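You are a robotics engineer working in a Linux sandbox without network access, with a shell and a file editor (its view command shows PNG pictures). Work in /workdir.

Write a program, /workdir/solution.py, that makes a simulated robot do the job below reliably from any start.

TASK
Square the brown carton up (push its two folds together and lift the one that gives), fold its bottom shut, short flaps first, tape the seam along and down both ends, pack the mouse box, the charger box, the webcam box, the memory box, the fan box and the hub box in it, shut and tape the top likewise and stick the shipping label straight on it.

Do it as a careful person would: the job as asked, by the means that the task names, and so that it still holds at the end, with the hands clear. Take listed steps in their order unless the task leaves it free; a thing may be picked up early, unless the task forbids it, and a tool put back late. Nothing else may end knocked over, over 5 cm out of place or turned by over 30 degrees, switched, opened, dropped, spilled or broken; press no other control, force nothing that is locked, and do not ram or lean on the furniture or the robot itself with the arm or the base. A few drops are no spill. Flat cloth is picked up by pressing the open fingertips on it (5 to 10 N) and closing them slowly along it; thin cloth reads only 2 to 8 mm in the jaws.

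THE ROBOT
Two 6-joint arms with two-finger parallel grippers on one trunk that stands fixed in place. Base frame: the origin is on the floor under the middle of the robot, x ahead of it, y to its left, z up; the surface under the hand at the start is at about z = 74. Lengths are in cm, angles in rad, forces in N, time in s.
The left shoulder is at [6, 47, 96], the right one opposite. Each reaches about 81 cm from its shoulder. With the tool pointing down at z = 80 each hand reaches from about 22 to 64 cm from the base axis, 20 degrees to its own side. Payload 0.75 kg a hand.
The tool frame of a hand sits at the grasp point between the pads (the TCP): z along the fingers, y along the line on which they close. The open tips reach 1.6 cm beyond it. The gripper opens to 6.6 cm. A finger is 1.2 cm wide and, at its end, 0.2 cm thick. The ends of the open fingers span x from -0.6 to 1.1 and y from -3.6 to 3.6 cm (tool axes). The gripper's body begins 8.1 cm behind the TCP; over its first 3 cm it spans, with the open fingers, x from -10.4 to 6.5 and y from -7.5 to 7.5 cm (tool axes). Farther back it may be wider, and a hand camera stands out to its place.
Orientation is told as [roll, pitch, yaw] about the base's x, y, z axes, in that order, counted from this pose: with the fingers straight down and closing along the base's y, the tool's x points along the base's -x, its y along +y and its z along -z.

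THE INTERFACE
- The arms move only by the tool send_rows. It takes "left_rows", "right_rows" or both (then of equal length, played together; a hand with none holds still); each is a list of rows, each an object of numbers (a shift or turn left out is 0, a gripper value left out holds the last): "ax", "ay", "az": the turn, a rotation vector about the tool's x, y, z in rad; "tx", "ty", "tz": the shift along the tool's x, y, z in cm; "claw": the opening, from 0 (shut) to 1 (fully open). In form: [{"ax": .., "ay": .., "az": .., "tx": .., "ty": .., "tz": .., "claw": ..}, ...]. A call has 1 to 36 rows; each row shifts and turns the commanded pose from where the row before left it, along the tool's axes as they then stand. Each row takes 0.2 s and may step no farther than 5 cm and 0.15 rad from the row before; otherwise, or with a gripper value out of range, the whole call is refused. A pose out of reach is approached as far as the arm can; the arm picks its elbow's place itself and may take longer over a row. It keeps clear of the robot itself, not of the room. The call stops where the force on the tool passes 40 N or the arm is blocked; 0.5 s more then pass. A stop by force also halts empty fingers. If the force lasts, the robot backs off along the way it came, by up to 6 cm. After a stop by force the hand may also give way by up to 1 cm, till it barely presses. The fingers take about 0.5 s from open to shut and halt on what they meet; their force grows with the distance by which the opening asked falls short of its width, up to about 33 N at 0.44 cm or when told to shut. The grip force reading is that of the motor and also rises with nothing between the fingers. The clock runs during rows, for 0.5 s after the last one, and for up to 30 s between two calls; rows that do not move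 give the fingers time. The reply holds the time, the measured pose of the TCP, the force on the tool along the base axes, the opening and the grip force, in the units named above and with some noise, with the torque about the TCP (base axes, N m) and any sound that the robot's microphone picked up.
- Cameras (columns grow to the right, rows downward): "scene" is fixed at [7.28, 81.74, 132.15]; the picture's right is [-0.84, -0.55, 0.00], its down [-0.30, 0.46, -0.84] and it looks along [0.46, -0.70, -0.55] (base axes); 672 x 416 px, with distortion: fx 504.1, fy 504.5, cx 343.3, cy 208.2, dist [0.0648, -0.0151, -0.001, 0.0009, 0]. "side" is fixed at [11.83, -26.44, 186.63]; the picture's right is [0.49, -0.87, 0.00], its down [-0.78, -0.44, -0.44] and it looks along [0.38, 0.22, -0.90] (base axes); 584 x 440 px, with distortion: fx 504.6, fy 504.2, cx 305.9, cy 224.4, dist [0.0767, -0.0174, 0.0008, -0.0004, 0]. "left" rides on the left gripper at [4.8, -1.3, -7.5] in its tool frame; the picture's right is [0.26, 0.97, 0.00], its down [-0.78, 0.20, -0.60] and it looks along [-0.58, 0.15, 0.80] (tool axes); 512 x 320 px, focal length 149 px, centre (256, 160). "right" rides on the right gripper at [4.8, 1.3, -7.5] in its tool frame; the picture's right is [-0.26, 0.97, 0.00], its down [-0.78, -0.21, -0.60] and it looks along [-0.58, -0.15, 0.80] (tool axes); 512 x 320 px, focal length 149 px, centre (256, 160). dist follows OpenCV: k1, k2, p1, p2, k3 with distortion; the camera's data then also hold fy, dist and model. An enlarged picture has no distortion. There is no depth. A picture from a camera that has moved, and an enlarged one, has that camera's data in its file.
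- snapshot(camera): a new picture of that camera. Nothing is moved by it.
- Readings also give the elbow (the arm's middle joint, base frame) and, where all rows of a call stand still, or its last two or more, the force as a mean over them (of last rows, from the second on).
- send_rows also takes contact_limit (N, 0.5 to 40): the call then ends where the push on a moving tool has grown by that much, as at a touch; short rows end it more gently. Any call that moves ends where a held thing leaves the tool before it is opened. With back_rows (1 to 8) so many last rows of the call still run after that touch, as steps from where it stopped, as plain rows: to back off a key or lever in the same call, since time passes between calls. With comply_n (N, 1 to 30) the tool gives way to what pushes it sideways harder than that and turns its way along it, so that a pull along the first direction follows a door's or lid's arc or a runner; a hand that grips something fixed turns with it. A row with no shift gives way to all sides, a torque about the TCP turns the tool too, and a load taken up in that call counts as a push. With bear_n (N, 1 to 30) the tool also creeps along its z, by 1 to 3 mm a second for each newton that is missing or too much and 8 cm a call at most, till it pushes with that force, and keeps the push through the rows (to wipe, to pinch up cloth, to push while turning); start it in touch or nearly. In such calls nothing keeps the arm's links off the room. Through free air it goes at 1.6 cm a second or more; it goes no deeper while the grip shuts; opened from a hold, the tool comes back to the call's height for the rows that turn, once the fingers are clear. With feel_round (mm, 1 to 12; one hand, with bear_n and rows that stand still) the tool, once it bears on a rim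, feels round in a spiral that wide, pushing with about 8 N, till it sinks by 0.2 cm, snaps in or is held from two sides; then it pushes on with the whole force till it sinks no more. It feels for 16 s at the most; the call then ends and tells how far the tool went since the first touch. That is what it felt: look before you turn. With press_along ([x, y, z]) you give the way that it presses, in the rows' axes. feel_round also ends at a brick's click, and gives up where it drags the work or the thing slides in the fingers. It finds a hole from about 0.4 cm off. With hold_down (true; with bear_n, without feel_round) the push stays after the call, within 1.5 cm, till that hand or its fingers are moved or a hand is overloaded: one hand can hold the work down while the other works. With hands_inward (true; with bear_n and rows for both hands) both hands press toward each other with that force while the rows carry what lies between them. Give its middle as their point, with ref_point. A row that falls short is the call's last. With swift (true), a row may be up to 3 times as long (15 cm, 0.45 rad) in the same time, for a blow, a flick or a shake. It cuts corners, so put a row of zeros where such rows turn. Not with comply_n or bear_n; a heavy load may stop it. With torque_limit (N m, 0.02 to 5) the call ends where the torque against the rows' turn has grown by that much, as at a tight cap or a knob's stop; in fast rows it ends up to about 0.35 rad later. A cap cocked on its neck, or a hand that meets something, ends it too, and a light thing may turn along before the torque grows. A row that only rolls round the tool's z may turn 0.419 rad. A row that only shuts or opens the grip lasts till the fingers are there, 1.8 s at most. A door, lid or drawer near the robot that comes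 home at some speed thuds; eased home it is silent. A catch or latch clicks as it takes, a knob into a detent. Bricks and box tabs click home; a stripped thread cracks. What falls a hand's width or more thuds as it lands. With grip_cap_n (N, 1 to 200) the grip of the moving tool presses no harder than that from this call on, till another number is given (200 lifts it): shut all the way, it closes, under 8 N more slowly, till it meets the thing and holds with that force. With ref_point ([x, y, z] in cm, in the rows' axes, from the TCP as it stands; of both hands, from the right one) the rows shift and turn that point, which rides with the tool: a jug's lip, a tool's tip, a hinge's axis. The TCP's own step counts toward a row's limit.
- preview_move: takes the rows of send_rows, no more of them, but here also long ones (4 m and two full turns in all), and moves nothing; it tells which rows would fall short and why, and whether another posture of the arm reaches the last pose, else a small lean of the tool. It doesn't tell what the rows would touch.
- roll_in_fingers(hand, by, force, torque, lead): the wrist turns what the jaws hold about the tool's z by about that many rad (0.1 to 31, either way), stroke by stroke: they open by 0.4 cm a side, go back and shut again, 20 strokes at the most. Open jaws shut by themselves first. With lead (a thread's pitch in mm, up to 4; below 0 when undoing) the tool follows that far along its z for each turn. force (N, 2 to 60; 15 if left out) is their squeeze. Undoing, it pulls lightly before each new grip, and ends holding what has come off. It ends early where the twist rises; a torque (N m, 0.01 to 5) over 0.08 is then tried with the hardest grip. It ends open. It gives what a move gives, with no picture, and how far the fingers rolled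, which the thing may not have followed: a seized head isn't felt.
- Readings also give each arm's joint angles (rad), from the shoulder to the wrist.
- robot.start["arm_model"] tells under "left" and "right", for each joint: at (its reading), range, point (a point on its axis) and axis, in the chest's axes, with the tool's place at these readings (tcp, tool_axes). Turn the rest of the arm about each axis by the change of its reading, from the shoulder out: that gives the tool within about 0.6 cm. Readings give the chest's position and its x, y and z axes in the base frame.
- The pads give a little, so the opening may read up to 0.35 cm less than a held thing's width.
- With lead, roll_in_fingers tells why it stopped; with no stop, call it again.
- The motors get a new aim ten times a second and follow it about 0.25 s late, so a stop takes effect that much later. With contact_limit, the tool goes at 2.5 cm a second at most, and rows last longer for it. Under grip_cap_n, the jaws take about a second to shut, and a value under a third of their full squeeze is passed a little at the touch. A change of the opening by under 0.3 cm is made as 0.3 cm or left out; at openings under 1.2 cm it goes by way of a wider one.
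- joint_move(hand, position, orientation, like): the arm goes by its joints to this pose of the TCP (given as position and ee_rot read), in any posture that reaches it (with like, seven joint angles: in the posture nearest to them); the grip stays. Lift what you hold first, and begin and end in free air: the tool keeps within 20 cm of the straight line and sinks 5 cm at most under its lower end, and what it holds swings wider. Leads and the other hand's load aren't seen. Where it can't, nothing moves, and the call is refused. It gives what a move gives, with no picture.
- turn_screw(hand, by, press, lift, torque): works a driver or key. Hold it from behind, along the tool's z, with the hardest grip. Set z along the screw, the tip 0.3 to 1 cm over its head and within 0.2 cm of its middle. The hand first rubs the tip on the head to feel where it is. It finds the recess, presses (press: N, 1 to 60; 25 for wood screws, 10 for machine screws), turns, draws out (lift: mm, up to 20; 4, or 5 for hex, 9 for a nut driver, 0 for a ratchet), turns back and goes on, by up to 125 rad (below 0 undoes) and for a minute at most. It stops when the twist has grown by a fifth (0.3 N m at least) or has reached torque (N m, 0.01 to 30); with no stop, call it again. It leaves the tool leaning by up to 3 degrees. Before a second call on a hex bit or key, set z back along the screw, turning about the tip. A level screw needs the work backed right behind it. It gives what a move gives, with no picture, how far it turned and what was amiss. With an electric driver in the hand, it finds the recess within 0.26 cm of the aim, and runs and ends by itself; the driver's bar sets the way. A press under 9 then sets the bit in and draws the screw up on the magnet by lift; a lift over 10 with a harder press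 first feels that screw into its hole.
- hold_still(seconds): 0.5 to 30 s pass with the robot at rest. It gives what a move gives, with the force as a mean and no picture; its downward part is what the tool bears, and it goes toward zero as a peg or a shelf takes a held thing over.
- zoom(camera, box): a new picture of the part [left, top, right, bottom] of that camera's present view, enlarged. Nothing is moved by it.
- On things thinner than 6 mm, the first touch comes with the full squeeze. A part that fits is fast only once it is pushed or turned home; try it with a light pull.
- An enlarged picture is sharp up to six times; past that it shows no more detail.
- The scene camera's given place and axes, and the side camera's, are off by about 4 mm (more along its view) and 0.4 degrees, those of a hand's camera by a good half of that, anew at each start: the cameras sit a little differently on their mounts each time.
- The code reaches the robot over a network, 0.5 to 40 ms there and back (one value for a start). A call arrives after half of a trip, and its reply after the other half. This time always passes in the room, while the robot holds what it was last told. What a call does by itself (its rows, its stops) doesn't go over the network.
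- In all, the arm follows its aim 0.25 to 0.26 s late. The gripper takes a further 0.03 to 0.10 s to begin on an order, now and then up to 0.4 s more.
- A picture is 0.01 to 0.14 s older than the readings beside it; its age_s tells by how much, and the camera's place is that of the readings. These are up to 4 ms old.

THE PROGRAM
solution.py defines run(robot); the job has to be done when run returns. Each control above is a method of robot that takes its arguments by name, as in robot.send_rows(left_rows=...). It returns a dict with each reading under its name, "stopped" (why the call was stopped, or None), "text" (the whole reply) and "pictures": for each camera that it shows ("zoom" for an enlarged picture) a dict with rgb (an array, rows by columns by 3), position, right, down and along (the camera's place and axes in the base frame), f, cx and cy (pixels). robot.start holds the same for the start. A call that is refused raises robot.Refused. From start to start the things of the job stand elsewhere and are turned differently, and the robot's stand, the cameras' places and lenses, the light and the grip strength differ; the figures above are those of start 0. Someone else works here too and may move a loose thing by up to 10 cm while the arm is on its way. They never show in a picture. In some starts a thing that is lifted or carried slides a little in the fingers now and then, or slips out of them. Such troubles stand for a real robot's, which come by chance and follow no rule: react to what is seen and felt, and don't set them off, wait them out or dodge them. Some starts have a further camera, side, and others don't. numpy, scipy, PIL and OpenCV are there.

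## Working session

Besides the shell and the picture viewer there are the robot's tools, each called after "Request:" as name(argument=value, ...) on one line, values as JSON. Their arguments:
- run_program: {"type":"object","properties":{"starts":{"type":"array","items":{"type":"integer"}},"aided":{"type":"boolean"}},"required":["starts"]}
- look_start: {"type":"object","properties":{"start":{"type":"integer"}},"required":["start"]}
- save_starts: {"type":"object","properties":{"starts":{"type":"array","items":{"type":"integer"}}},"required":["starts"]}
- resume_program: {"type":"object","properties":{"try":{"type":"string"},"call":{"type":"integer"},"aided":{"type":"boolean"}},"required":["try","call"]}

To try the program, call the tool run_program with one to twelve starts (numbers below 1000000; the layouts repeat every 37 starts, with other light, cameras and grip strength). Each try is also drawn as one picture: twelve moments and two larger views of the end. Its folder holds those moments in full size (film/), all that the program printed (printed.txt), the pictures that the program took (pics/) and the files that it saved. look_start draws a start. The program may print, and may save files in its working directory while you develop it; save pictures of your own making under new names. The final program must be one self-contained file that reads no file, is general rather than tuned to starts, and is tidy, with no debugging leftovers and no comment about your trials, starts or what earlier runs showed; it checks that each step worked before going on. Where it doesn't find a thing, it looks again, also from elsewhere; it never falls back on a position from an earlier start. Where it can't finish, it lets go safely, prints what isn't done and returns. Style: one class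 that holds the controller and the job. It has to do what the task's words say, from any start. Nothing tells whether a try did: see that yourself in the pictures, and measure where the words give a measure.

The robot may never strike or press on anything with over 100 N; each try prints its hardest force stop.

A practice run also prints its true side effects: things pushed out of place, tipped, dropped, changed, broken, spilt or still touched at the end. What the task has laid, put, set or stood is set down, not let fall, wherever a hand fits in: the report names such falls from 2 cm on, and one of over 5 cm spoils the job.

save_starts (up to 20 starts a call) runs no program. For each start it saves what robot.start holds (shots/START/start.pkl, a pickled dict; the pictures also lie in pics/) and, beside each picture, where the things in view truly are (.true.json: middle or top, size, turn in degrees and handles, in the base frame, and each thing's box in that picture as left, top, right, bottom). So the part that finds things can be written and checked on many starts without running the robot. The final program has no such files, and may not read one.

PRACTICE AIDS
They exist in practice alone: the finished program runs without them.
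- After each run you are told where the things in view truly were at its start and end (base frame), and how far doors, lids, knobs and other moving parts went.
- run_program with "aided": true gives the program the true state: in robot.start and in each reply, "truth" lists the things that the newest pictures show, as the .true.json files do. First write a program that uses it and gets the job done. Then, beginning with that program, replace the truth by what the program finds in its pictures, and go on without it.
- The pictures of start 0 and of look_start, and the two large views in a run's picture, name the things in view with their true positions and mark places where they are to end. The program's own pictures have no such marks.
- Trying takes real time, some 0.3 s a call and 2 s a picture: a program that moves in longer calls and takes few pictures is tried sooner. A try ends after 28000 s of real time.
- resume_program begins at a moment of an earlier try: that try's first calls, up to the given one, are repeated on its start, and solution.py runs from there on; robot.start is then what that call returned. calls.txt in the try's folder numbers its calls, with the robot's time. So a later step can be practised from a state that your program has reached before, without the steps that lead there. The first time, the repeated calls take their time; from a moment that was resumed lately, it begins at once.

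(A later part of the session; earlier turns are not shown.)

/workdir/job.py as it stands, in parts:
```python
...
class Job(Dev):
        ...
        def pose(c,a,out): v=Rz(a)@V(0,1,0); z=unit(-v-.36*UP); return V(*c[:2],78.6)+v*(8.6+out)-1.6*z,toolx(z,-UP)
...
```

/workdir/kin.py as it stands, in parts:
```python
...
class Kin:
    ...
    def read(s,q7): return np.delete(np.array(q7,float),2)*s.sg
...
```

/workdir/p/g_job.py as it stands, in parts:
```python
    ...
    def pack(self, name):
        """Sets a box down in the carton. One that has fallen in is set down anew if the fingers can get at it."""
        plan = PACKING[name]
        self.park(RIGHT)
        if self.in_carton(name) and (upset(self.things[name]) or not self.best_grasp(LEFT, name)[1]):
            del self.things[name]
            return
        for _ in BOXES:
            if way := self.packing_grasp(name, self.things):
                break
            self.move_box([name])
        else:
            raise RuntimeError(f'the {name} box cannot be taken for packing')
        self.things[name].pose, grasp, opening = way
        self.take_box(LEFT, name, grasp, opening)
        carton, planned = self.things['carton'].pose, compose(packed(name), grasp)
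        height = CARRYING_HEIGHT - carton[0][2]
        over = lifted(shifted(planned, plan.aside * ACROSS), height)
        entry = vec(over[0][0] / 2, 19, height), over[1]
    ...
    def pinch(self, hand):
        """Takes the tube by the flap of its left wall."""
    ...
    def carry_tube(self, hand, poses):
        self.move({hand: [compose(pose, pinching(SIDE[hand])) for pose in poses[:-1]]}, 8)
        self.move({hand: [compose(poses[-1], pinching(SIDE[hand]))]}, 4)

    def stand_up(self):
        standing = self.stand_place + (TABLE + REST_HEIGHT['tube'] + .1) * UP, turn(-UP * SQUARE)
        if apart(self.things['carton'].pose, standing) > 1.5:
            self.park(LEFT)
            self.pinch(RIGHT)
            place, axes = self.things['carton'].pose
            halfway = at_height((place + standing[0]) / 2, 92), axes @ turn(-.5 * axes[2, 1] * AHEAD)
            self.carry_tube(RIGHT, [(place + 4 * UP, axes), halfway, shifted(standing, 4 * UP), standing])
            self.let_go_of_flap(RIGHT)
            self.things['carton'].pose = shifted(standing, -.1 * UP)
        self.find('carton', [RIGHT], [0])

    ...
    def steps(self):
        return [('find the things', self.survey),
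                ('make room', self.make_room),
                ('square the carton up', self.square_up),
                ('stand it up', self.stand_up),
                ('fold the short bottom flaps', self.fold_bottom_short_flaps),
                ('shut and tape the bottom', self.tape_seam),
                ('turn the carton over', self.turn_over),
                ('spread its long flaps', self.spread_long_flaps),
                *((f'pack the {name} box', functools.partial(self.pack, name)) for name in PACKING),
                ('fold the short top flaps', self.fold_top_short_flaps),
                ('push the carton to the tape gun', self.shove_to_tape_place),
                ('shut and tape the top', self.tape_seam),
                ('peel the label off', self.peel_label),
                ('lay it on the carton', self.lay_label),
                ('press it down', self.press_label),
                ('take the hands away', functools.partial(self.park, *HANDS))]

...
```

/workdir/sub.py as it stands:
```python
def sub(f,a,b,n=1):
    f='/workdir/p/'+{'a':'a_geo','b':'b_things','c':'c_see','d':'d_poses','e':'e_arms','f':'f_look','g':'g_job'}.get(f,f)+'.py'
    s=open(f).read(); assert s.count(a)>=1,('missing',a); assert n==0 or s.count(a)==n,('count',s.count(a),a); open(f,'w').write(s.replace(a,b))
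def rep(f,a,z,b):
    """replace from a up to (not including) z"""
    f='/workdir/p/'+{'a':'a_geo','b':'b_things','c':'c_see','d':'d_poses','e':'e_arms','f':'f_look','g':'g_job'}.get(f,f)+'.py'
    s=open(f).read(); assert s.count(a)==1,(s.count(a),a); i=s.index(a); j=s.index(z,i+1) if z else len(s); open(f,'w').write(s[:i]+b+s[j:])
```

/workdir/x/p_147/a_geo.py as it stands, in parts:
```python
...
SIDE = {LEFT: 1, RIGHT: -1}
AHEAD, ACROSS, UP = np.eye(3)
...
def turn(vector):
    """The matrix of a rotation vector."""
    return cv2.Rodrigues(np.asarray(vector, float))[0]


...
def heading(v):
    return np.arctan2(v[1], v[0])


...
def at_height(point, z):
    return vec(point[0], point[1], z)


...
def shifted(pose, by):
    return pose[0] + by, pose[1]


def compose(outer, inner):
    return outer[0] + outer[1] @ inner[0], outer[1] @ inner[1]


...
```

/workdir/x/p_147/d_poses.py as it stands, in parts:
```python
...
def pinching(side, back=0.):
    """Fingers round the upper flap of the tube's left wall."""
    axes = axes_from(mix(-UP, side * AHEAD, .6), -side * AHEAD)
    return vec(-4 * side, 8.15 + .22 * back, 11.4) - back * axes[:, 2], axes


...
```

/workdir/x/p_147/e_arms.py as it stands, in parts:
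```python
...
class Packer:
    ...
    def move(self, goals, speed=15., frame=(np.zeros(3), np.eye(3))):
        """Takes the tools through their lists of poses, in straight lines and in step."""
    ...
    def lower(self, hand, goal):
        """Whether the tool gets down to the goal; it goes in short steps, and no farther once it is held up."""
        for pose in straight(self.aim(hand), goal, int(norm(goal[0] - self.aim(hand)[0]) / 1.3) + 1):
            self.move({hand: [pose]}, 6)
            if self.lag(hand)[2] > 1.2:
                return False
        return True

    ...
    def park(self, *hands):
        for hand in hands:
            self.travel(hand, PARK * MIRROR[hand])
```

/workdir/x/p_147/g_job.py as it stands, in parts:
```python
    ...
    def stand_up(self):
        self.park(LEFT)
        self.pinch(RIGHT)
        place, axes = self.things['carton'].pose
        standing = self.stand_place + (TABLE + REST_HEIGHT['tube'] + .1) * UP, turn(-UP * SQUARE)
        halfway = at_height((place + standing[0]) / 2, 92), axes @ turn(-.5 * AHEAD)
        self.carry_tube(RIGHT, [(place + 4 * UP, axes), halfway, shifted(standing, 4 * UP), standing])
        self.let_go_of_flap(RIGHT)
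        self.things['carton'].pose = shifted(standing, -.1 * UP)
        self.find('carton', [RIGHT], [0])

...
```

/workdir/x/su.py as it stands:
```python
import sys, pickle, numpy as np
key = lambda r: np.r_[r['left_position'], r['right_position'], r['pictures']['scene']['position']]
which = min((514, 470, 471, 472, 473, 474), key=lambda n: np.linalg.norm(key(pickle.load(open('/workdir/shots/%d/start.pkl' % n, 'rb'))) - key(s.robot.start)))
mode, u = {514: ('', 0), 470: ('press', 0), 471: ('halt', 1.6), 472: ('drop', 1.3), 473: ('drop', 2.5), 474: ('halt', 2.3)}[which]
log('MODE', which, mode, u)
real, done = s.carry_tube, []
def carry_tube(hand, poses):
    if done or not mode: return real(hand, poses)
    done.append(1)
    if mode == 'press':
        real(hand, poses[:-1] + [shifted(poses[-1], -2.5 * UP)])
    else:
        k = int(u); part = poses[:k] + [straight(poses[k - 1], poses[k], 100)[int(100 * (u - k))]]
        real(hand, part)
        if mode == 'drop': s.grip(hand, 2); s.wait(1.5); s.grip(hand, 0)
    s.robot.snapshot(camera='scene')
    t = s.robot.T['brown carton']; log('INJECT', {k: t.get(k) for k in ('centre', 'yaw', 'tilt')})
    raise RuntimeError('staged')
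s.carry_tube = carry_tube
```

```bash
cd /workdir && PYTHONPATH=. python3 - <<'E'
from sub import *
sub('g','''        self.move({hand: [compose(poses[-1], pinching(SIDE[hand]))]}, 4)
''','''        self.lower(hand, compose(poses[-1], pinching(SIDE[hand])))
''')
sub('g','''            halfway = at_height((place + standing[0]) / 2, 92), axes @ turn(-.5 * axes[2, 1] * AHEAD)
            self.carry_tube(RIGHT, [(place + 4 * UP, axes), halfway, shifted(standing, 4 * UP), standing])
''','''            halfway = at_height((place + standing[0]) / 2, 92), axes @ turn(-.5 * AHEAD)
            swing = [(place + 4 * UP, axes), halfway, shifted(standing, 4 * UP)]
            self.carry_tube(RIGHT, (swing if axes[2, 2] < .5 else [shifted(standing, UP)]) + [standing])
''')
sub('g','''        self.park(RIGHT)
        place = self.things['carton'].pose[0]
        poses = [(place + 1.5 * UP, turn(UP * np.radians(yaw))) for yaw in (-90, -60, -30, 0)]
''','''        self.park(RIGHT)

    def turn_to_tape_place(self):
        if not self.arm[LEFT].held:
            self.pinch(LEFT)
        place, axes = self.things['carton'].pose
        poses = [(place + 1.5 * UP, turn(UP * yaw)) for yaw in np.linspace(heading(axes[:, 0]), 0, 4)]
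''')
sub('g','''                ('shut and tape the bottom', self.tape_seam),
''','''                ('turn its seam to the tape gun', self.turn_to_tape_place),
                ('shut and tape the bottom', self.tape_seam),
''')
E
python3 - <<'E'
s=open('/workdir/x/su.py').read()
s=s.replace("{514: ('', 0), 470: ('press', 0), 471: ('halt', 1.6), 472: ('drop', 1.3), 473: ('drop', 2.5), 474: ('halt', 2.3)}","{514: ('', 0), 470: ('halt', 2.4), 471: ('halt', 3.5), 472: ('drop', 1.3), 473: ('drop', 1.5), 474: ('halt', 2.3)}")
s=s.replace("if done or not mode:","if done or not mode or (hand == LEFT) == (which == 474):")
open('/workdir/x/su.py','w').write(s)
E
./build to=6 pre=su
```

```text
(no output)
```

Request:
run_program(starts=[470,471,474], aided=true)

```text
start 470: the program ran to its end; ended at 494 s after 302 calls; force stops 0; side effects: none; picture: runs/150_start470/film.png
truly, at the start (base frame, cm): brown carton middle [48.0, 8.0, 74.2], turned -90.0 degrees; mouse box middle [39.6, 31.2, 75.9], turned 97.0 degrees; brown carton inside top [43.5, 8.0, 82.3], turned -90.0 degrees; charger box middle [41.8, 43.3, 75.7], turned -13.0 degrees; webcam box middle [55.9, 46.7, 76.3], turned 176.0 degrees; memory box middle [52.3, 27.0, 75.0], turned 103.0 degrees; fan box middle [62.3, 28.8, 75.2], turned 166.0 degrees; hub box middle [70.2, 32.9, 75.2], turned 1.0 degrees; shipping label middle [58.5, -42.5, 81.5], turned -90.0 degrees; brown carton back bottom flap middle [38.9, -8.0, 75.1], turned to 0.0 degrees (shut 90.0, open 0.0); brown carton left bottom flap middle [39.3, 11.0, 74.8], turned to 0.0 degrees (shut 90.0, open 0.0); brown carton right bottom flap middle [39.3, -11.0, 74.5], turned to -0.0 degrees (shut 90.0, open 0.0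); brown carton front bottom flap middle [38.9, 8.0, 74.2], turned to 0.0 degrees (shut 90.0, open 0.0); brown carton left wall middle [48.0, 11.0, 74.8], turned to 2.0 degrees (shut 90.0, open 0.0); brown carton back wall middle [48.0, -8.0, 75.1], turned to 178.0 degrees (shut 90.0, open 0.0); brown carton left top flap middle [56.7, 11.0, 74.8], turned to 0.0 degrees (shut 90.0, open 0.0)
truly, at the end (base frame, cm): brown carton middle [36.8, -14.3, 87.1], turned 0.0 degrees; mouse box middle [49.2, 57.0, 75.9], turned 180.0 degrees; brown carton inside top [36.8, -6.1, 91.6], turned 0.0 degrees; charger box middle [41.8, 43.3, 75.7], turned -13.0 degrees; webcam box middle [55.9, 46.7, 76.3], turned 176.0 degrees; memory box middle [58.0, 56.9, 75.0], turned 179.0 degrees; fan box middle [36.8, 52.6, 75.2], turned 150.0 degrees; hub box middle [41.8, 62.1, 75.2], turned 176.0 degrees; shipping label middle [58.5, -42.5, 81.5], turned -90.0 degrees; brown carton back bottom flap middle [37.4, 2.1, 96.3], turned to 0.2 degrees (shut 90.0, open 0.0); brown carton left bottom flap middle [30.0, -6.3, 92.1], turned to 86.4 degrees (shut 90.0, open 0.0); brown carton back wall middle [37.4, 2.1, 87.1], turned to 92.4 degrees (shut 90.0, open 0.0); brown carton left wall middle [25.9, -6.1, 87.1], turned to 87.6 degrees (shut 90.0, open 0.0); brown carton front bottom flap middle [36.8, -14.3, 96.3], turned to 0.1 degrees (shut 90.0, open 0.0); brown carton right bottom flap middle [44.3, -5.9, 92.1], turned to 85.7 degrees (shut 90.0, open 0.0); brown carton right wall middle [48.3, -6.1, 87.1], turned to 87.6 degrees (shut 90.0, open 0.0)
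truly, parts that move: brown carton back bottom flap turns from 90 (shut) to 0 (open) degrees: 0 at the start, -2.6 to 0.6 on the way, 0.2 at the end; brown carton left bottom flap turns from 90 (shut) to 0 (open) degrees: 0 at the start, 0 to 142.9 on the way, 86.4 at the end; brown carton right bottom flap turns from 90 (shut) to 0 (open) degrees: -0 at the start, -0 to 141.7 on the way, 85.7 at the end; brown carton front bottom flap turns from 90 (shut) to 0 (open) degrees: 0 at the start, -0.9 to 0.1 on the way, 0.1 at the end; brown carton left wall turns from 90 (shut) to 0 (open) degrees: 2 at the start, 2 to 99.1 on the way, 87.6 at the end; brown carton back wall turns from 90 (shut) to 0 (open) degrees: 178 at the start, 45 to 178 on the way, 92.4 at the end; brown carton left top flap turns from 90 (shut) to 0 (open) degrees: 0 at the start, 0 to 0 on the way, 0 at the end; brown carton back top flap turns from 90 (shut) to 0 (open) degrees: 0 at the start, -0.2 to 0.8 on the way, -0.2 at the end
Trouble: staged

start 471: the program ran to its end; ended at 471 s after 287 calls; force stops 0; side effects: none; picture: runs/150_start471/film.png
truly, at the start (base frame, cm): mouse box middle [43.1, 37.3, 75.9], turned -93.0 degrees; brown carton inside top [43.8, 14.4, 82.3], turned -78.0 degrees; charger box middle [50.4, 46.7, 75.7], turned 59.0 degrees; webcam box middle [46.0, 56.4, 76.3], turned 66.0 degrees; memory box middle [67.8, 45.5, 75.0], turned 128.0 degrees; fan box middle [59.8, 35.7, 75.2], turned 112.0 degrees; hub box middle [65.3, 21.3, 75.2], turned -141.0 degrees; shipping label middle [54.1, -37.0, 81.5], turned -103.0 degrees; brown carton back bottom flap middle [42.7, -2.3, 75.1], turned to 0.0 degrees (shut 90.0, open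 0.0); brown carton right bottom flap middle [43.8, -5.1, 74.5], turned to -0.0 degrees (shut 90.0, open 0.0); brown carton front bottom flap middle [39.3, 13.3, 74.2], turned to 0.0 degrees (shut 90.0, open 0.0); brown carton left bottom flap middle [39.0, 16.4, 74.8], turned to 0.0 degrees (shut 90.0, open 0.0); brown carton back wall middle [51.6, -0.3, 75.1], turned to 178.0 degrees (shut 90.0, open 0.0); brown carton right wall middle [52.3, -3.3, 74.5], turned to 2.0 degrees (shut 90.0, open 0.0); brown carton left wall middle [47.5, 18.3, 74.8], turned to 2.0 degrees (shut 90.0, open 0.0); red tape gun middle [52.8, -18.9, 76.9], turned 8.0 degrees
truly, at the end (base frame, cm): brown carton middle [37.4, -14.0, 87.1], turned 0.0 degrees; mouse box middle [57.8, 54.5, 75.9], turned 31.0 degrees; brown carton inside top [37.3, -5.8, 91.6], turned 0.0 degrees; charger box middle [50.4, 46.7, 75.7], turned 59.0 degrees; webcam box middle [46.0, 56.4, 76.3], turned 66.0 degrees; memory box middle [36.8, 54.4, 75.0], turned -150.0 degrees; fan box middle [59.8, 35.7, 75.2], turned 112.0 degrees; hub box middle [33.7, 63.3, 75.2], turned -89.0 degrees; shipping label middle [54.1, -37.0, 81.5], turned -103.0 degrees; brown carton back bottom flap middle [37.9, 2.4, 96.3], turned to 0.1 degrees (shut 90.0, open 0.0); brown carton left bottom flap middle [30.5, -5.9, 92.1], turned to 86.1 degrees (shut 90.0, open 0.0); brown carton back wall middle [37.9, 2.4, 87.1], turned to 92.2 degrees (shut 90.0, open 0.0); brown carton left wall middle [26.4, -5.8, 87.1], turned to 87.8 degrees (shut 90.0, open 0.0); brown carton front bottom flap middle [37.4, -14.0, 96.3], turned to 0.0 degrees (shut 90.0, open 0.0); brown carton right bottom flap middle [44.8, -5.6, 92.1], turned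 to 85.4 degrees (shut 90.0, open 0.0); brown carton right wall middle [48.8, -5.7, 87.1], turned to 87.8 degrees (shut 90.0, open 0.0)
truly, parts that move: brown carton back bottom flap turns from 90 (shut) to 0 (open) degrees: 0 at the start, -2.7 to 0.4 on the way, 0.1 at the end; brown carton right bottom flap turns from 90 (shut) to 0 (open) degrees: -0 at the start, -0 to 141.4 on the way, 85.4 at the end; brown carton front bottom flap turns from 90 (shut) to 0 (open) degrees: 0 at the start, -1.3 to 0.1 on the way, 0 at the end; brown carton left bottom flap turns from 90 (shut) to 0 (open) degrees: 0 at the start, 0 to 142.6 on the way, 86.1 at the end; brown carton back wall turns from 90 (shut) to 0 (open) degrees: 178 at the start, 45 to 178 on the way, 92.2 at the end; brown carton right wall turns from 90 (shut) to 0 (open) degrees: 2 at the start, 2 to 135 on the way, 87.8 at the end; brown carton left wall turns from 90 (shut) to 0 (open) degrees: 2 at the start, 2 to 99.3 on the way, 87.8 at the end; brown carton left top flap turns from 90 (shut) to 0 (open) degrees: 0 at the start, 0 to 0 on the way, 0 at the end
Trouble: staged

start 474: the program ran to its end; ended at 530 s after 340 calls; force stops 0; side effects: none; picture: runs/150_start474/film.png
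truly, at the start (base frame, cm): brown carton middle [45.2, 17.3, 74.2], turned -92.0 degrees; mouse box middle [32.7, 36.4, 75.9], turned 46.0 degrees; brown carton inside top [40.7, 17.5, 82.3], turned -92.0 degrees; charger box middle [32.3, 59.6, 75.7], turned -149.0 degrees; webcam box middle [46.5, 38.4, 76.3], turned -137.0 degrees; memory box middle [54.6, 60.9, 75.0], turned 110.0 degrees; fan box middle [56.0, 36.6, 75.2], turned 7.0 degrees; hub box middle [49.0, 51.1, 75.2], turned -24.0 degrees; shipping label middle [43.2, -32.7, 81.5], turned -106.0 degrees; brown carton back bottom flap middle [35.4, 1.7, 75.1], turned to 0.0 degrees (shut 90.0, open 0.0); brown carton back wall middle [44.5, 1.3, 75.1], turned to 178.0 degrees (shut 90.0, open 0.0); brown carton front bottom flap middle [36.1, 17.7, 74.2], turned to 0.0 degrees (shut 90.0, open 0.0); brown carton left bottom flap middle [36.6, 20.7, 74.8], turned to 0.0 degrees (shut 90.0, open 0.0); brown carton left wall middle [45.3, 20.3, 74.8], turned to 2.0 degrees (shut 90.0, open 0.0); red tape gun middle [43.1, -16.9, 76.9], turned -2.0 degrees; brown carton back top flap middle [53.7, 1.0, 75.1], turned to 0.0 degrees (shut 90.0, open 0.0)
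truly, at the end (base frame, cm): brown carton middle [37.4, -12.7, 87.1], turned 0.0 degrees; mouse box middle [59.4, 45.7, 75.9], turned 91.0 degrees; brown carton inside top [37.4, -4.5, 91.6], turned 0.0 degrees; charger box middle [32.3, 59.6, 75.7], turned -149.0 degrees; webcam box middle [59.5, 54.8, 76.3], turned -60.0 degrees; memory box middle [54.6, 60.9, 75.0], turned 110.0 degrees; fan box middle [41.4, 62.0, 75.2], turned 150.0 degrees; hub box middle [49.0, 51.1, 75.2], turned -24.0 degrees; shipping label middle [43.2, -32.7, 81.5], turned -106.0 degrees; brown carton back bottom flap middle [37.8, 3.7, 96.3], turned to -1.0 degrees (shut 90.0, open 0.0); brown carton left bottom flap middle [30.5, -4.7, 92.1], turned to 85.9 degrees (shut 90.0, open 0.0); brown carton back wall middle [37.8, 3.7, 87.1], turned to 91.7 degrees (shut 90.0, open 0.0); brown carton left wall middle [26.4, -4.6, 87.1], turned to 88.3 degrees (shut 90.0, open 0.0); brown carton front bottom flap middle [37.4, -12.7, 96.3], turned to -0.0 degrees (shut 90.0, open 0.0); brown carton right bottom flap middle [44.7, -4.4, 92.1], turned to 85.9 degrees (shut 90.0, open 0.0); brown carton right wall middle [48.8, -4.4, 87.1], turned to 88.3 degrees (shut 90.0, open 0.0)
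truly, parts that move: brown carton back bottom flap turns from 90 (shut) to 0 (open) degrees: 0 at the start, -2.5 to 1.9 on the way, -1 at the end; brown carton back wall turns from 90 (shut) to 0 (open) degrees: 178 at the start, 45 to 178 on the way, 91.7 at the end; brown carton front bottom flap turns from 90 (shut) to 0 (open) degrees: 0 at the start, -0.8 to 0.3 on the way, -0 at the end; brown carton left bottom flap turns from 90 (shut) to 0 (open) degrees: 0 at the start, 0 to 142.1 on the way, 85.9 at the end; brown carton left wall turns from 90 (shut) to 0 (open) degrees: 2 at the start, 2 to 100 on the way, 88.3 at the end; brown carton back top flap turns from 90 (shut) to 0 (open) degrees: 0 at the start, -0.2 to 0.8 on the way, 0.3 at the end; brown carton left top flap turns from 90 (shut) to 0 (open) degrees: 0 at the start, 0 to 0 on the way, 0 at the end; brown carton front top flap turns from 90 (shut) to 0 (open) degrees: 0 at the start, 0 to 0.3 on the way, 0.3 at the end
Trouble: the arm stopped short (stopped in row 1 (left hand): the held thing left the tool; the commanded pose is now the measured one)
Trouble: staged
```

```bash
cd /workdir && ./build final && cp solution.py x/final_151.py && python3 -m pyflakes solution.py 2>&1 | head; awk 'length>120' solution.py | wc -l; grep -nE "open\(|pickle|truth|shearings" solution.py; diff x/final_147.py solution.py
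```

```text
python3.13: No module named pyflakes
0
1742:    def break_open(self):
1786:        self.break_open()
341,342c341,353
< def shearings(item):
<     """The thing as it is known; a lying carton also as it may be, opened more or less far."""
---
> def rested(item, axis):
>     """The thing on the table, tipped so that this one of its axes points up."""
>     place, axes = item.pose
>     lean = np.cross(axes[:, axis], UP)
>     axes = turn(np.arctan2(norm(lean), axes[2, axis]) * unit(lean)) @ axes
>     lowest = corners(placed(shape(item.kind, item.angles)[0], (0 * UP, axes)))[..., 2].min()
>     return thing(item.kind, at_height(place, TABLE - lowest), 0, item.angles, axes)
> 
> 
> def variants(item):
>     """The thing as it is known; an unfolded carton also as it may be: opened more or less far, upright or lying."""
>     if item.kind == 'tube' and np.abs(item.angles[1:]).max() < .5:
>         return [rested(item, 2), rested(item, 1)]
1275c1286
<             matches = (self.spot(name, guess, views, (35, 60), loose) for guess in shearings(item))
---
>             matches = (self.spot(name, guess, views, (35, 60), loose) for guess in variants(item))
1812c1823
<         self.move({hand: [compose(poses[-1], pinching(SIDE[hand]))]}, 4)
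---
>         self.lower(hand, compose(poses[-1], pinching(SIDE[hand])))
1815,1817d1825
<         self.park(LEFT)
<         self.pinch(RIGHT)
<         place, axes = self.things['carton'].pose
1819,1822c1827,1835
<         halfway = at_height((place + standing[0]) / 2, 92), axes @ turn(-.5 * AHEAD)
<         self.carry_tube(RIGHT, [(place + 4 * UP, axes), halfway, shifted(standing, 4 * UP), standing])
<         self.let_go_of_flap(RIGHT)
<         self.things['carton'].pose = shifted(standing, -.1 * UP)
---
>         if apart(self.things['carton'].pose, standing) > 1.5:
>             self.park(LEFT)
>             self.pinch(RIGHT)
>             place, axes = self.things['carton'].pose
>             halfway = at_height((place + standing[0]) / 2, 92), axes @ turn(-.5 * AHEAD)
>             swing = [(place + 4 * UP, axes), halfway, shifted(standing, 4 * UP)]
>             self.carry_tube(RIGHT, (swing if axes[2, 2] < .5 else [shifted(standing, UP)]) + [standing])
>             self.let_go_of_flap(RIGHT)
>             self.things['carton'].pose = shifted(standing, -.1 * UP)
1853,1854c1866,1871
<         place = self.things['carton'].pose[0]
<         poses = [(place + 1.5 * UP, turn(UP * np.radians(yaw))) for yaw in (-90, -60, -30, 0)]
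---
> 
>     def turn_to_tape_place(self):
>         if not self.arm[LEFT].held:
>             self.pinch(LEFT)
>         place, axes = self.things['carton'].pose
>         poses = [(place + 1.5 * UP, turn(UP * yaw)) for yaw in np.linspace(heading(axes[:, 0]), 0, 4)]
2261a2279
>                 ('turn its seam to the tape gun', self.turn_to_tape_place),
2295,2297c2313,2317
<         if name == 'carton' and width > .1:
<             lowest = corners(solids_of(self.things[name]))[..., 2].min()
<             self.move({hand: [shifted(self.aim(hand), (TABLE - lowest) * UP)]}, 4)
---
>         if name == 'carton':
>             level = rested(self.things[name], self.things[name].pose[1][2].argmax())
>             if width > .1:
>                 self.attempt(lambda: self.lower(hand, self.holding(hand, level.pose)))
>             self.arm[hand].held, self.things[name] = None, level
```

Request:
run_program(starts=[524,525,526,527,528,529,530,531,532,533,534,535])

```text
start 524: the program ran to its end; ended at 1217 s after 831 calls; force stops 0; side effects: none; picture: runs/151_start524/film.png
truly, at the start (base frame, cm): brown carton middle [43.0, 13.0, 74.2], turned -90.0 degrees; mouse box middle [49.8, 50.6, 75.9], turned -77.0 degrees; brown carton inside top [38.5, 13.0, 82.3], turned -90.0 degrees; charger box middle [32.5, 31.7, 75.7], turned 103.0 degrees; webcam box middle [48.8, 29.0, 76.3], turned 131.0 degrees; memory box middle [64.0, 42.2, 75.0], turned 107.0 degrees; fan box middle [36.4, 49.2, 75.2], turned 29.0 degrees; hub box middle [64.3, 8.3, 75.2], turned -172.0 degrees; shipping label middle [53.5, -37.5, 81.5], turned -90.0 degrees; brown carton back bottom flap middle [33.9, -3.0, 75.1], turned to 0.0 degrees (shut 90.0, open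 0.0); brown carton back wall middle [43.0, -3.0, 75.1], turned to 178.0 degrees (shut 90.0, open 0.0); brown carton front bottom flap middle [33.9, 13.0, 74.2], turned to 0.0 degrees (shut 90.0, open 0.0); brown carton left bottom flap middle [34.3, 16.0, 74.8], turned to 0.0 degrees (shut 90.0, open 0.0); brown carton left wall middle [43.0, 16.0, 74.8], turned to 2.0 degrees (shut 90.0, open 0.0); brown carton back top flap middle [52.1, -3.0, 75.1], turned to 0.0 degrees (shut 90.0, open 0.0); brown carton front top flap middle [52.1, 13.0, 74.2], turned to 0.0 degrees (shut 90.0, open 0.0)
truly, at the end (base frame, cm): brown carton middle [37.2, -13.2, 79.2], turned 180.0 degrees; mouse box middle [37.2, -8.0, 76.2], turned 0.0 degrees; brown carton inside top [37.2, -5.0, 74.8], turned 180.0 degrees; charger box middle [37.1, -7.3, 79.8], turned 180.0 degrees; webcam box middle [37.7, 0.3, 77.0], turned -93.0 degrees; memory box middle [31.0, -6.3, 75.7], turned -179.0 degrees; fan box middle [44.0, -8.9, 75.9], turned 88.0 degrees; hub box middle [43.2, -1.5, 75.9], turned -1.0 degrees; shipping label middle [37.3, -9.1, 84.5], turned -90.0 degrees; label feeder middle [56.1, -37.5, 77.7], turned -90.0 degrees
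truly, parts that move: brown carton back bottom flap turns from 90 (shut) to 0 (open) degrees: 0 at the start, -3 to 90.3 on the way, 90 at the end; brown carton back wall turns from 90 (shut) to 0 (open) degrees: 178 at the start, 45 to 178 on the way, 89.2 at the end; brown carton front bottom flap turns from 90 (shut) to 0 (open) degrees: 0 at the start, -1.4 to 90.3 on the way, 90 at the end; brown carton left bottom flap turns from 90 (shut) to 0 (open) degrees: 0 at the start, 0 to 142.6 on the way, 89.7 at the end; brown carton left wall turns from 90 (shut) to 0 (open) degrees: 2 at the start, 2 to 98.8 on the way, 90.8 at the end; brown carton back top flap turns from 90 (shut) to 0 (open) degrees: 0 at the start, -149.5 to 90.3 on the way, 90.2 at the end; brown carton front top flap turns from 90 (shut) to 0 (open) degrees: 0 at the start, -151.6 to 90.3 on the way, 90.2 at the end; brown carton left top flap turns from 90 (shut) to 0 (open) degrees: 0 at the start, 0 to 144.9 on the way, 89.9 at the end

start 525: the program ran to its end; ended at 1259 s after 851 calls; force stops 0; side effects: none; picture: runs/151_start525/film.png
truly, at the start (base frame, cm): brown carton middle [38.3, 10.3, 74.2], turned -70.0 degrees; mouse box middle [47.7, 34.4, 75.9], turned -76.0 degrees; brown carton inside top [34.1, 8.8, 82.3], turned -70.0 degrees; charger box middle [32.4, 45.8, 75.7], turned 35.0 degrees; webcam box middle [61.7, 29.8, 76.3], turned -133.0 degrees; memory box middle [44.0, 44.7, 75.0], turned -122.0 degrees; fan box middle [53.6, 48.4, 75.2], turned -87.0 degrees; hub box middle [60.6, 19.7, 75.2], turned -98.0 degrees; shipping label middle [61.9, -39.9, 81.5], turned -82.0 degrees; brown carton front bottom flap middle [29.7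, 7.3, 74.2], turned to 0.0 degrees (shut 90.0, open 0.0); brown carton left bottom flap middle [29.1, 10.2, 74.8], turned to 0.0 degrees (shut 90.0, open 0.0); brown carton back bottom flap middle [35.1, -7.8, 75.1], turned to 0.0 degrees (shut 90.0, open 0.0); brown carton left wall middle [37.3, 13.1, 74.8], turned to 2.0 degrees (shut 90.0, open 0.0); brown carton back wall middle [43.7, -4.8, 75.1], turned to 178.0 degrees (shut 90.0, open 0.0); brown carton left top flap middle [45.6, 16.1, 74.8], turned to 0.0 degrees (shut 90.0, open 0.0); brown carton front top flap middle [46.9, 13.4, 74.2], turned to 0.0 degrees (shut 90.0, open 0.0)
truly, at the end (base frame, cm): brown carton middle [37.1, -13.1, 79.2], turned 178.0 degrees; mouse box middle [37.1, -8.0, 76.2], turned -1.0 degrees; brown carton inside top [37.4, -4.9, 74.8], turned 178.0 degrees; charger box middle [37.5, -7.3, 79.8], turned 178.0 degrees; webcam box middle [37.8, 0.4, 77.0], turned 87.0 degrees; memory box middle [31.1, -6.2, 75.7], turned -3.0 degrees; fan box middle [44.0, -9.0, 75.9], turned -92.0 degrees; hub box middle [43.3, -1.7, 75.9], turned -5.0 degrees; shipping label middle [37.6, -9.1, 84.5], turned -91.0 degrees; red tape gun middle [40.9, -31.2, 76.9], turned 0.0 degrees
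truly, parts that move: brown carton front bottom flap turns from 90 (shut) to 0 (open) degrees: 0 at the start, -1.1 to 90.3 on the way, 90 at the end; brown carton left bottom flap turns from 90 (shut) to 0 (open) degrees: 0 at the start, 0 to 142.2 on the way, 89.7 at the end; brown carton back bottom flap turns from 90 (shut) to 0 (open) degrees: 0 at the start, -3.4 to 90.3 on the way, 90 at the end; brown carton left wall turns from 90 (shut) to 0 (open) degrees: 2 at the start, 2 to 99.8 on the way, 89.9 at the end; brown carton back wall turns from 90 (shut) to 0 (open) degrees: 178 at the start, 45 to 178 on the way, 90.1 at the end; brown carton left top flap turns from 90 (shut) to 0 (open) degrees: 0 at the start, 0 to 144.6 on the way, 89.9 at the end; brown carton front top flap turns from 90 (shut) to 0 (open) degrees: 0 at the start, -152 to 90.3 on the way, 90.2 at the end; brown carton back top flap turns from 90 (shut) to 0 (open) degrees: 0 at the start, -150.6 to 90.3 on the way, 90.2 at the end

start 526: the program ran to its end; ended at 1218 s after 844 calls; force stops 0; side effects: none; picture: runs/151_start526/film.png
truly, at the start (base frame, cm): brown carton middle [43.0, 8.0, 74.2], turned -90.0 degrees; mouse box middle [33.2, 27.2, 75.9], turned 12.0 degrees; brown carton inside top [38.5, 8.0, 82.3], turned -90.0 degrees; charger box middle [30.3, 40.2, 75.7], turned 48.0 degrees; webcam box middle [51.0, 28.0, 76.3], turned -36.0 degrees; memory box middle [66.5, 32.8, 75.0], turned 133.0 degrees; fan box middle [45.7, 41.0, 75.2], turned 129.0 degrees; hub box middle [63.4, 43.7, 75.2], turned 66.0 degrees; shipping label middle [53.5, -42.5, 81.5], turned -90.0 degrees; brown carton back bottom flap middle [33.9, -8.0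, 75.1], turned to 0.0 degrees (shut 90.0, open 0.0); brown carton back wall middle [43.0, -8.0, 75.1], turned to 178.0 degrees (shut 90.0, open 0.0); brown carton right bottom flap middle [34.3, -11.0, 74.5], turned to -0.0 degrees (shut 90.0, open 0.0); brown carton front bottom flap middle [33.9, 8.0, 74.2], turned to 0.0 degrees (shut 90.0, open 0.0); brown carton left bottom flap middle [34.3, 11.0, 74.8], turned to 0.0 degrees (shut 90.0, open 0.0); brown carton left wall middle [43.0, 11.0, 74.8], turned to 2.0 degrees (shut 90.0, open 0.0); brown carton back top flap middle [52.1, -8.0, 75.1], turned to 0.0 degrees (shut 90.0, open 0.0)
truly, at the end (base frame, cm): brown carton middle [37.3, -13.0, 79.2], turned 179.0 degrees; mouse box middle [37.4, -8.0, 76.2], turned 179.0 degrees; brown carton inside top [37.5, -4.9, 74.8], turned 179.0 degrees; charger box middle [37.1, -7.6, 79.8], turned 178.0 degrees; webcam box middle [37.9, 0.4, 77.0], turned 88.0 degrees; memory box middle [31.0, -6.3, 75.7], turned -179.0 degrees; fan box middle [44.1, -8.7, 75.9], turned 178.0 degrees; hub box middle [43.5, -2.0, 75.9], turned 178.0 degrees; shipping label middle [37.6, -8.9, 84.5], turned -90.0 degrees; label feeder middle [56.1, -42.5, 77.7], turned -90.0 degrees; red tape gun middle [45.0, -27.2, 76.9], turned 0.0 degrees
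truly, parts that move: brown carton back bottom flap turns from 90 (shut) to 0 (open) degrees: 0 at the start, -3.1 to 90.3 on the way, 90 at the end; brown carton back wall turns from 90 (shut) to 0 (open) degrees: 178 at the start, 45 to 178 on the way, 89.8 at the end; brown carton right bottom flap turns from 90 (shut) to 0 (open) degrees: -0 at the start, -0 to 141.3 on the way, 89.7 at the end; brown carton front bottom flap turns from 90 (shut) to 0 (open) degrees: 0 at the start, -1.4 to 90.3 on the way, 90 at the end; brown carton left bottom flap turns from 90 (shut) to 0 (open) degrees: 0 at the start, 0 to 141.7 on the way, 89.7 at the end; brown carton left wall turns from 90 (shut) to 0 (open) degrees: 2 at the start, 2 to 99 on the way, 90.2 at the end; brown carton back top flap turns from 90 (shut) to 0 (open) degrees: 0 at the start, -151 to 90.3 on the way, 90.2 at the end; brown carton left top flap turns from 90 (shut) to 0 (open) degrees: 0 at the start, 0 to 144.8 on the way, 89.9 at the end

start 527: the program ran to its end; ended at 1244 s after 870 calls; force stops 0; side effects: none; picture: runs/151_start527/film.png
truly, at the start (base frame, cm): mouse box middle [39.3, 37.3, 75.9], turned 123.0 degrees; brown carton inside top [36.5, 14.7, 82.3], turned -82.0 degrees; charger box middle [37.7, 55.3, 75.7], turned -169.0 degrees; webcam box middle [62.6, 10.4, 76.3], turned -96.0 degrees; memory box middle [67.7, 36.6, 75.0], turned -47.0 degrees; fan box middle [51.7, 38.1, 75.2], turned -90.0 degrees; hub box middle [54.6, 57.9, 75.2], turned 49.0 degrees; shipping label middle [47.3, -32.7, 81.5], turned -85.0 degrees; brown carton back bottom flap middle [34.0, -1.8, 75.1], turned to 0.0 degrees (shut 90.0, open 0.0); brown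 carton right bottom flap middle [34.8, -4.7, 74.5], turned to -0.0 degrees (shut 90.0, open 0.0); brown carton back wall middle [43.1, -0.6, 75.1], turned to 178.0 degrees (shut 90.0, open 0.0); brown carton front bottom flap middle [31.9, 14.1, 74.2], turned to 0.0 degrees (shut 90.0, open 0.0); brown carton right wall middle [43.5, -3.6, 74.5], turned to 2.0 degrees (shut 90.0, open 0.0); brown carton left bottom flap middle [31.9, 17.1, 74.8], turned to 0.0 degrees (shut 90.0, open 0.0); brown carton left wall middle [40.5, 18.2, 74.8], turned to 2.0 degrees (shut 90.0, open 0.0); brown carton back top flap middle [52.1, 0.6, 75.1], turned to 0.0 degrees (shut 90.0, open 0.0)
truly, at the end (base frame, cm): brown carton middle [37.4, -10.5, 79.2], turned 178.0 degrees; mouse box middle [37.8, -5.5, 76.2], turned 178.0 degrees; brown carton inside top [37.7, -2.4, 74.8], turned 178.0 degrees; charger box middle [37.9, -5.2, 79.8], turned -2.0 degrees; webcam box middle [38.5, 2.9, 77.0], turned 85.0 degrees; memory box middle [31.5, -3.6, 75.7], turned -3.0 degrees; fan box middle [44.4, -6.7, 75.9], turned -3.0 degrees; hub box middle [44.2, 0.5, 75.9], turned -6.0 degrees; shipping label middle [38.0, -6.3, 84.5], turned -91.0 degrees; label feeder middle [49.9, -32.4, 77.7], turned -85.0 degrees
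truly, parts that move: brown carton back bottom flap turns from 90 (shut) to 0 (open) degrees: 0 at the start, -3.4 to 90.3 on the way, 90 at the end; brown carton right bottom flap turns from 90 (shut) to 0 (open) degrees: -0 at the start, -0 to 141.8 on the way, 89.7 at the end; brown carton back wall turns from 90 (shut) to 0 (open) degrees: 178 at the start, 45 to 178 on the way, 88.7 at the end; brown carton front bottom flap turns from 90 (shut) to 0 (open) degrees: 0 at the start, -1.3 to 90.3 on the way, 90 at the end; brown carton right wall turns from 90 (shut) to 0 (open) degrees: 2 at the start, 2 to 135 on the way, 91.3 at the end; brown carton left bottom flap turns from 90 (shut) to 0 (open) degrees: 0 at the start, 0 to 142.5 on the way, 89.7 at the end; brown carton left wall turns from 90 (shut) to 0 (open) degrees: 2 at the start, 2 to 99.4 on the way, 91.3 at the end; brown carton back top flap turns from 90 (shut) to 0 (open) degrees: 0 at the start, -151.6 to 90.3 on the way, 90.2 at the end

start 528: the program ran to its end; ended at 1244 s after 868 calls; force stops 0; side effects: none; picture: runs/151_start528/film.png
truly, at the start (base frame, cm): brown carton middle [41.1, 10.6, 74.2], turned -91.0 degrees; mouse box middle [70.8, 46.6, 75.9], turned 119.0 degrees; brown carton inside top [36.6, 10.7, 82.3], turned -91.0 degrees; charger box middle [42.2, 31.9, 75.7], turned 55.0 degrees; webcam box middle [52.8, 47.9, 76.3], turned -32.0 degrees; memory box middle [36.9, 43.9, 75.0], turned -102.0 degrees; fan box middle [61.3, 27.3, 75.2], turned -67.0 degrees; hub box middle [70.7, 33.9, 75.2], turned 109.0 degrees; shipping label middle [62.4, -37.4, 81.5], turned -89.0 degrees; brown carton back bottom flap middle [31.7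, -5.3, 75.1], turned to 0.0 degrees (shut 90.0, open 0.0); brown carton back wall middle [40.9, -5.4, 75.1], turned to 178.0 degrees (shut 90.0, open 0.0); brown carton right bottom flap middle [32.1, -8.3, 74.5], turned to -0.0 degrees (shut 90.0, open 0.0); brown carton right wall middle [40.8, -8.4, 74.5], turned to 2.0 degrees (shut 90.0, open 0.0); brown carton front bottom flap middle [31.9, 10.7, 74.2], turned to 0.0 degrees (shut 90.0, open 0.0); brown carton back top flap middle [50.0, -5.5, 75.1], turned to 0.0 degrees (shut 90.0, open 0.0); brown carton left bottom flap middle [32.4, 13.7, 74.8], turned to 0.0 degrees (shut 90.0, open 0.0)
truly, at the end (base frame, cm): brown carton middle [37.5, -11.5, 79.2], turned 179.0 degrees; mouse box middle [37.6, -6.3, 76.2], turned -1.0 degrees; brown carton inside top [37.6, -3.4, 74.8], turned 179.0 degrees; charger box middle [37.6, -6.0, 79.8], turned 179.0 degrees; webcam box middle [38.3, 2.0, 77.0], turned 88.0 degrees; memory box middle [31.4, -4.9, 75.7], turned 179.0 degrees; fan box middle [44.9, -7.5, 75.9], turned 0.0 degrees; hub box middle [43.7, -0.2, 75.9], turned -179.0 degrees; shipping label middle [37.8, -7.5, 84.5], turned -90.0 degrees
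truly, parts that move: brown carton back bottom flap turns from 90 (shut) to 0 (open) degrees: 0 at the start, -3.1 to 90.3 on the way, 90 at the end; brown carton back wall turns from 90 (shut) to 0 (open) degrees: 178 at the start, 45 to 178 on the way, 89 at the end; brown carton right bottom flap turns from 90 (shut) to 0 (open) degrees: -0 at the start, -0 to 141.7 on the way, 89.7 at the end; brown carton right wall turns from 90 (shut) to 0 (open) degrees: 2 at the start, 2 to 135 on the way, 91 at the end; brown carton front bottom flap turns from 90 (shut) to 0 (open) degrees: 0 at the start, -1.5 to 90.3 on the way, 90 at the end; brown carton back top flap turns from 90 (shut) to 0 (open) degrees: 0 at the start, -151 to 90.3 on the way, 90.2 at the end; brown carton left bottom flap turns from 90 (shut) to 0 (open) degrees: 0 at the start, 0 to 143.5 on the way, 89.7 at the end; brown carton left top flap turns from 90 (shut) to 0 (open) degrees: 0 at the start, 0 to 146.1 on the way, 89.9 at the end

start 529: the program ran to its end; ended at 1256 s after 859 calls; force stops 0; side effects: none; picture: runs/151_start529/film.png
truly, at the start (base frame, cm): brown carton middle [43.0, 13.0, 74.2], turned -90.0 degrees; mouse box middle [31.7, 37.5, 75.9], turned -166.0 degrees; brown carton inside top [38.5, 13.0, 82.3], turned -90.0 degrees; charger box middle [34.0, 50.0, 75.7], turned -77.0 degrees; webcam box middle [46.8, 29.4, 76.3], turned -106.0 degrees; memory box middle [62.6, 34.1, 75.0], turned -77.0 degrees; fan box middle [65.3, 11.9, 75.2], turned 164.0 degrees; hub box middle [56.7, 46.6, 75.2], turned -32.0 degrees; shipping label middle [53.5, -37.5, 81.5], turned -90.0 degrees; brown carton back bottom flap middle [33.9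, -3.0, 75.1], turned to 0.0 degrees (shut 90.0, open 0.0); brown carton back wall middle [43.0, -3.0, 75.1], turned to 178.0 degrees (shut 90.0, open 0.0); brown carton front bottom flap middle [33.9, 13.0, 74.2], turned to 0.0 degrees (shut 90.0, open 0.0); brown carton left bottom flap middle [34.3, 16.0, 74.8], turned to 0.0 degrees (shut 90.0, open 0.0); brown carton left wall middle [43.0, 16.0, 74.8], turned to 2.0 degrees (shut 90.0, open 0.0); brown carton back top flap middle [52.1, -3.0, 75.1], turned to 0.0 degrees (shut 90.0, open 0.0); red tape gun middle [44.9, -22.4, 76.9], turned 0.0 degrees
truly, at the end (base frame, cm): brown carton middle [37.5, -13.4, 79.2], turned 179.0 degrees; mouse box middle [37.3, -8.0, 76.2], turned 0.0 degrees; brown carton inside top [37.6, -5.3, 74.8], turned 179.0 degrees; charger box middle [37.5, -7.6, 79.8], turned 0.0 degrees; webcam box middle [37.9, 0.0, 77.0], turned 87.0 degrees; memory box middle [31.3, -6.5, 75.7], turned 1.0 degrees; fan box middle [44.2, -8.7, 75.9], turned -177.0 degrees; hub box middle [43.2, -1.7, 75.9], turned -3.0 degrees; shipping label middle [37.4, -9.4, 84.5], turned -91.0 degrees; label feeder middle [56.1, -37.5, 77.7], turned -90.0 degrees
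truly, parts that move: brown carton back bottom flap turns from 90 (shut) to 0 (open) degrees: 0 at the start, -3.2 to 90.3 on the way, 90 at the end; brown carton back wall turns from 90 (shut) to 0 (open) degrees: 178 at the start, 45 to 178 on the way, 90.1 at the end; brown carton front bottom flap turns from 90 (shut) to 0 (open) degrees: 0 at the start, -1.5 to 90.3 on the way, 90 at the end; brown carton left bottom flap turns from 90 (shut) to 0 (open) degrees: 0 at the start, 0 to 142.6 on the way, 89.7 at the end; brown carton left wall turns from 90 (shut) to 0 (open) degrees: 2 at the start, 2 to 96.4 on the way, 89.9 at the end; brown carton back top flap turns from 90 (shut) to 0 (open) degrees: 0 at the start, -152.3 to 90.3 on the way, 90.2 at the end; brown carton left top flap turns from 90 (shut) to 0 (open) degrees: 0 at the start, 0 to 144.7 on the way, 89.9 at the end; brown carton front top flap turns from 90 (shut) to 0 (open) degrees: 0 at the start, -150.7 to 90.3 on the way, 90.2 at the end

start 530: the program ran to its end; ended at 1395 s after 943 calls; force stops 4, the hardest at 40 N; side effects: none; picture: runs/151_start530/film.png
truly, at the start (base frame, cm): brown carton middle [42.7, 14.2, 74.2], turned -79.0 degrees; mouse box middle [45.2, 34.8, 75.9], turned -5.0 degrees; brown carton inside top [38.3, 13.4, 82.3], turned -79.0 degrees; charger box middle [37.0, 39.4, 75.7], turned 168.0 degrees; webcam box middle [60.9, 26.9, 76.3], turned 173.0 degrees; memory box middle [56.4, 44.4, 75.0], turned 91.0 degrees; fan box middle [64.3, 8.5, 75.2], turned 72.0 degrees; hub box middle [50.3, 56.2, 75.2], turned 157.0 degrees; shipping label middle [57.4, -37.9, 81.5], turned -97.0 degrees; brown carton back bottom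 flap middle [36.8, -3.2, 75.1], turned to 0.0 degrees (shut 90.0, open 0.0); brown carton front bottom flap middle [33.7, 12.5, 74.2], turned to 0.0 degrees (shut 90.0, open 0.0); brown carton left bottom flap middle [33.6, 15.5, 74.8], turned to 0.0 degrees (shut 90.0, open 0.0); brown carton back wall middle [45.8, -1.5, 75.1], turned to 178.0 degrees (shut 90.0, open 0.0); brown carton left wall middle [42.1, 17.2, 74.8], turned to 2.0 degrees (shut 90.0, open 0.0); brown carton back top flap middle [54.7, 0.3, 75.1], turned to 0.0 degrees (shut 90.0, open 0.0); brown carton front top flap middle [51.7, 16.0, 74.2], turned to 0.0 degrees (shut 90.0, open 0.0)
truly, at the end (base frame, cm): brown carton middle [40.7, -1.1, 79.2], turned 178.0 degrees; mouse box middle [40.8, 3.9, 76.2], turned 178.0 degrees; brown carton inside top [41.0, 7.0, 74.8], turned 178.0 degrees; charger box middle [41.1, 4.5, 79.8], turned 177.0 degrees; webcam box middle [41.9, 12.4, 76.8], turned 86.0 degrees; memory box middle [34.6, 5.5, 75.7], turned -1.0 degrees; fan box middle [47.7, 2.2, 75.9], turned 176.0 degrees; hub box middle [47.7, 6.9, 78.4], turned 175.0 degrees; shipping label middle [57.4, -37.9, 81.5], turned -97.0 degrees; brown carton back top flap middle [41.8, 19.3, 84.3], turned to -89.7 degrees (shut 90.0, open 0.0); brown carton back wall middle [41.6, 15.2, 79.2], turned to 88.7 degrees (shut 90.0, open 0.0); brown carton left top flap middle [48.8, 6.9, 85.8], turned to 62.2 degrees (shut 90.0, open 0.0); brown carton right top flap middle [34.1, 7.2, 83.7], turned to 92.4 degrees (shut 90.0, open 0.0); brown carton back bottom flap middle [41.5, 11.1, 74.2], turned to 90.0 degrees (shut 90.0, open 0.0); brown carton right wall middle [30.0, 7.4, 79.2], turned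 to 91.3 degrees (shut 90.0, open 0.0); brown carton left wall middle [52.4, 6.7, 79.2], turned to 91.3 degrees (shut 90.0, open 0.0)
truly, parts that move: brown carton back bottom flap turns from 90 (shut) to 0 (open) degrees: 0 at the start, -2.5 to 90.3 on the way, 90 at the end; brown carton front bottom flap turns from 90 (shut) to 0 (open) degrees: 0 at the start, -1.5 to 90.3 on the way, 90 at the end; brown carton left bottom flap turns from 90 (shut) to 0 (open) degrees: 0 at the start, 0 to 141.1 on the way, 89.7 at the end; brown carton back wall turns from 90 (shut) to 0 (open) degrees: 178 at the start, 45 to 178 on the way, 88.7 at the end; brown carton left wall turns from 90 (shut) to 0 (open) degrees: 2 at the start, 2 to 100.3 on the way, 91.3 at the end; brown carton back top flap turns from 90 (shut) to 0 (open) degrees: 0 at the start, -152.2 to 1.4 on the way, -89.7 at the end; brown carton front top flap turns from 90 (shut) to 0 (open) degrees: 0 at the start, -154.2 to 5.4 on the way, -90.3 at the end; brown carton left top flap turns from 90 (shut) to 0 (open) degrees: 0 at the start, 0 to 104.4 on the way, 62.2 at the end
Trouble: the memory box does not go down into the carton
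Trouble: the arm stopped short (stopped in row 16 (left hand): the force on the tool passed its limit at 40 N (the readings are from after the stop); the commanded pose is now the measured one)
Trouble: the arm stopped short (stopped in row 16 (left hand): the force on the tool passed its limit at 40 N (the readings are from after the stop); the commanded pose is now the measured one)
Trouble: the arm stopped short (stopped in row 16 (left hand): the force on the tool passed its limit at 40 N (the readings are from after the stop); the commanded pose is now the measured one)
Trouble: a short flap does not stay down
Trouble: the flap is not in the fingers
Trouble: the flap is not in the fingers
Trouble: the flap is not in the fingers
Not done: fold the short top flaps; push the carton to the tape gun; shut and tape the top; peel the label off; lay it on the carton; press it down; take the hands away

start 531: the program ran to its end; ended at 626 s after 352 calls; force stops 0; side effects: none; picture: runs/151_start531/film.png
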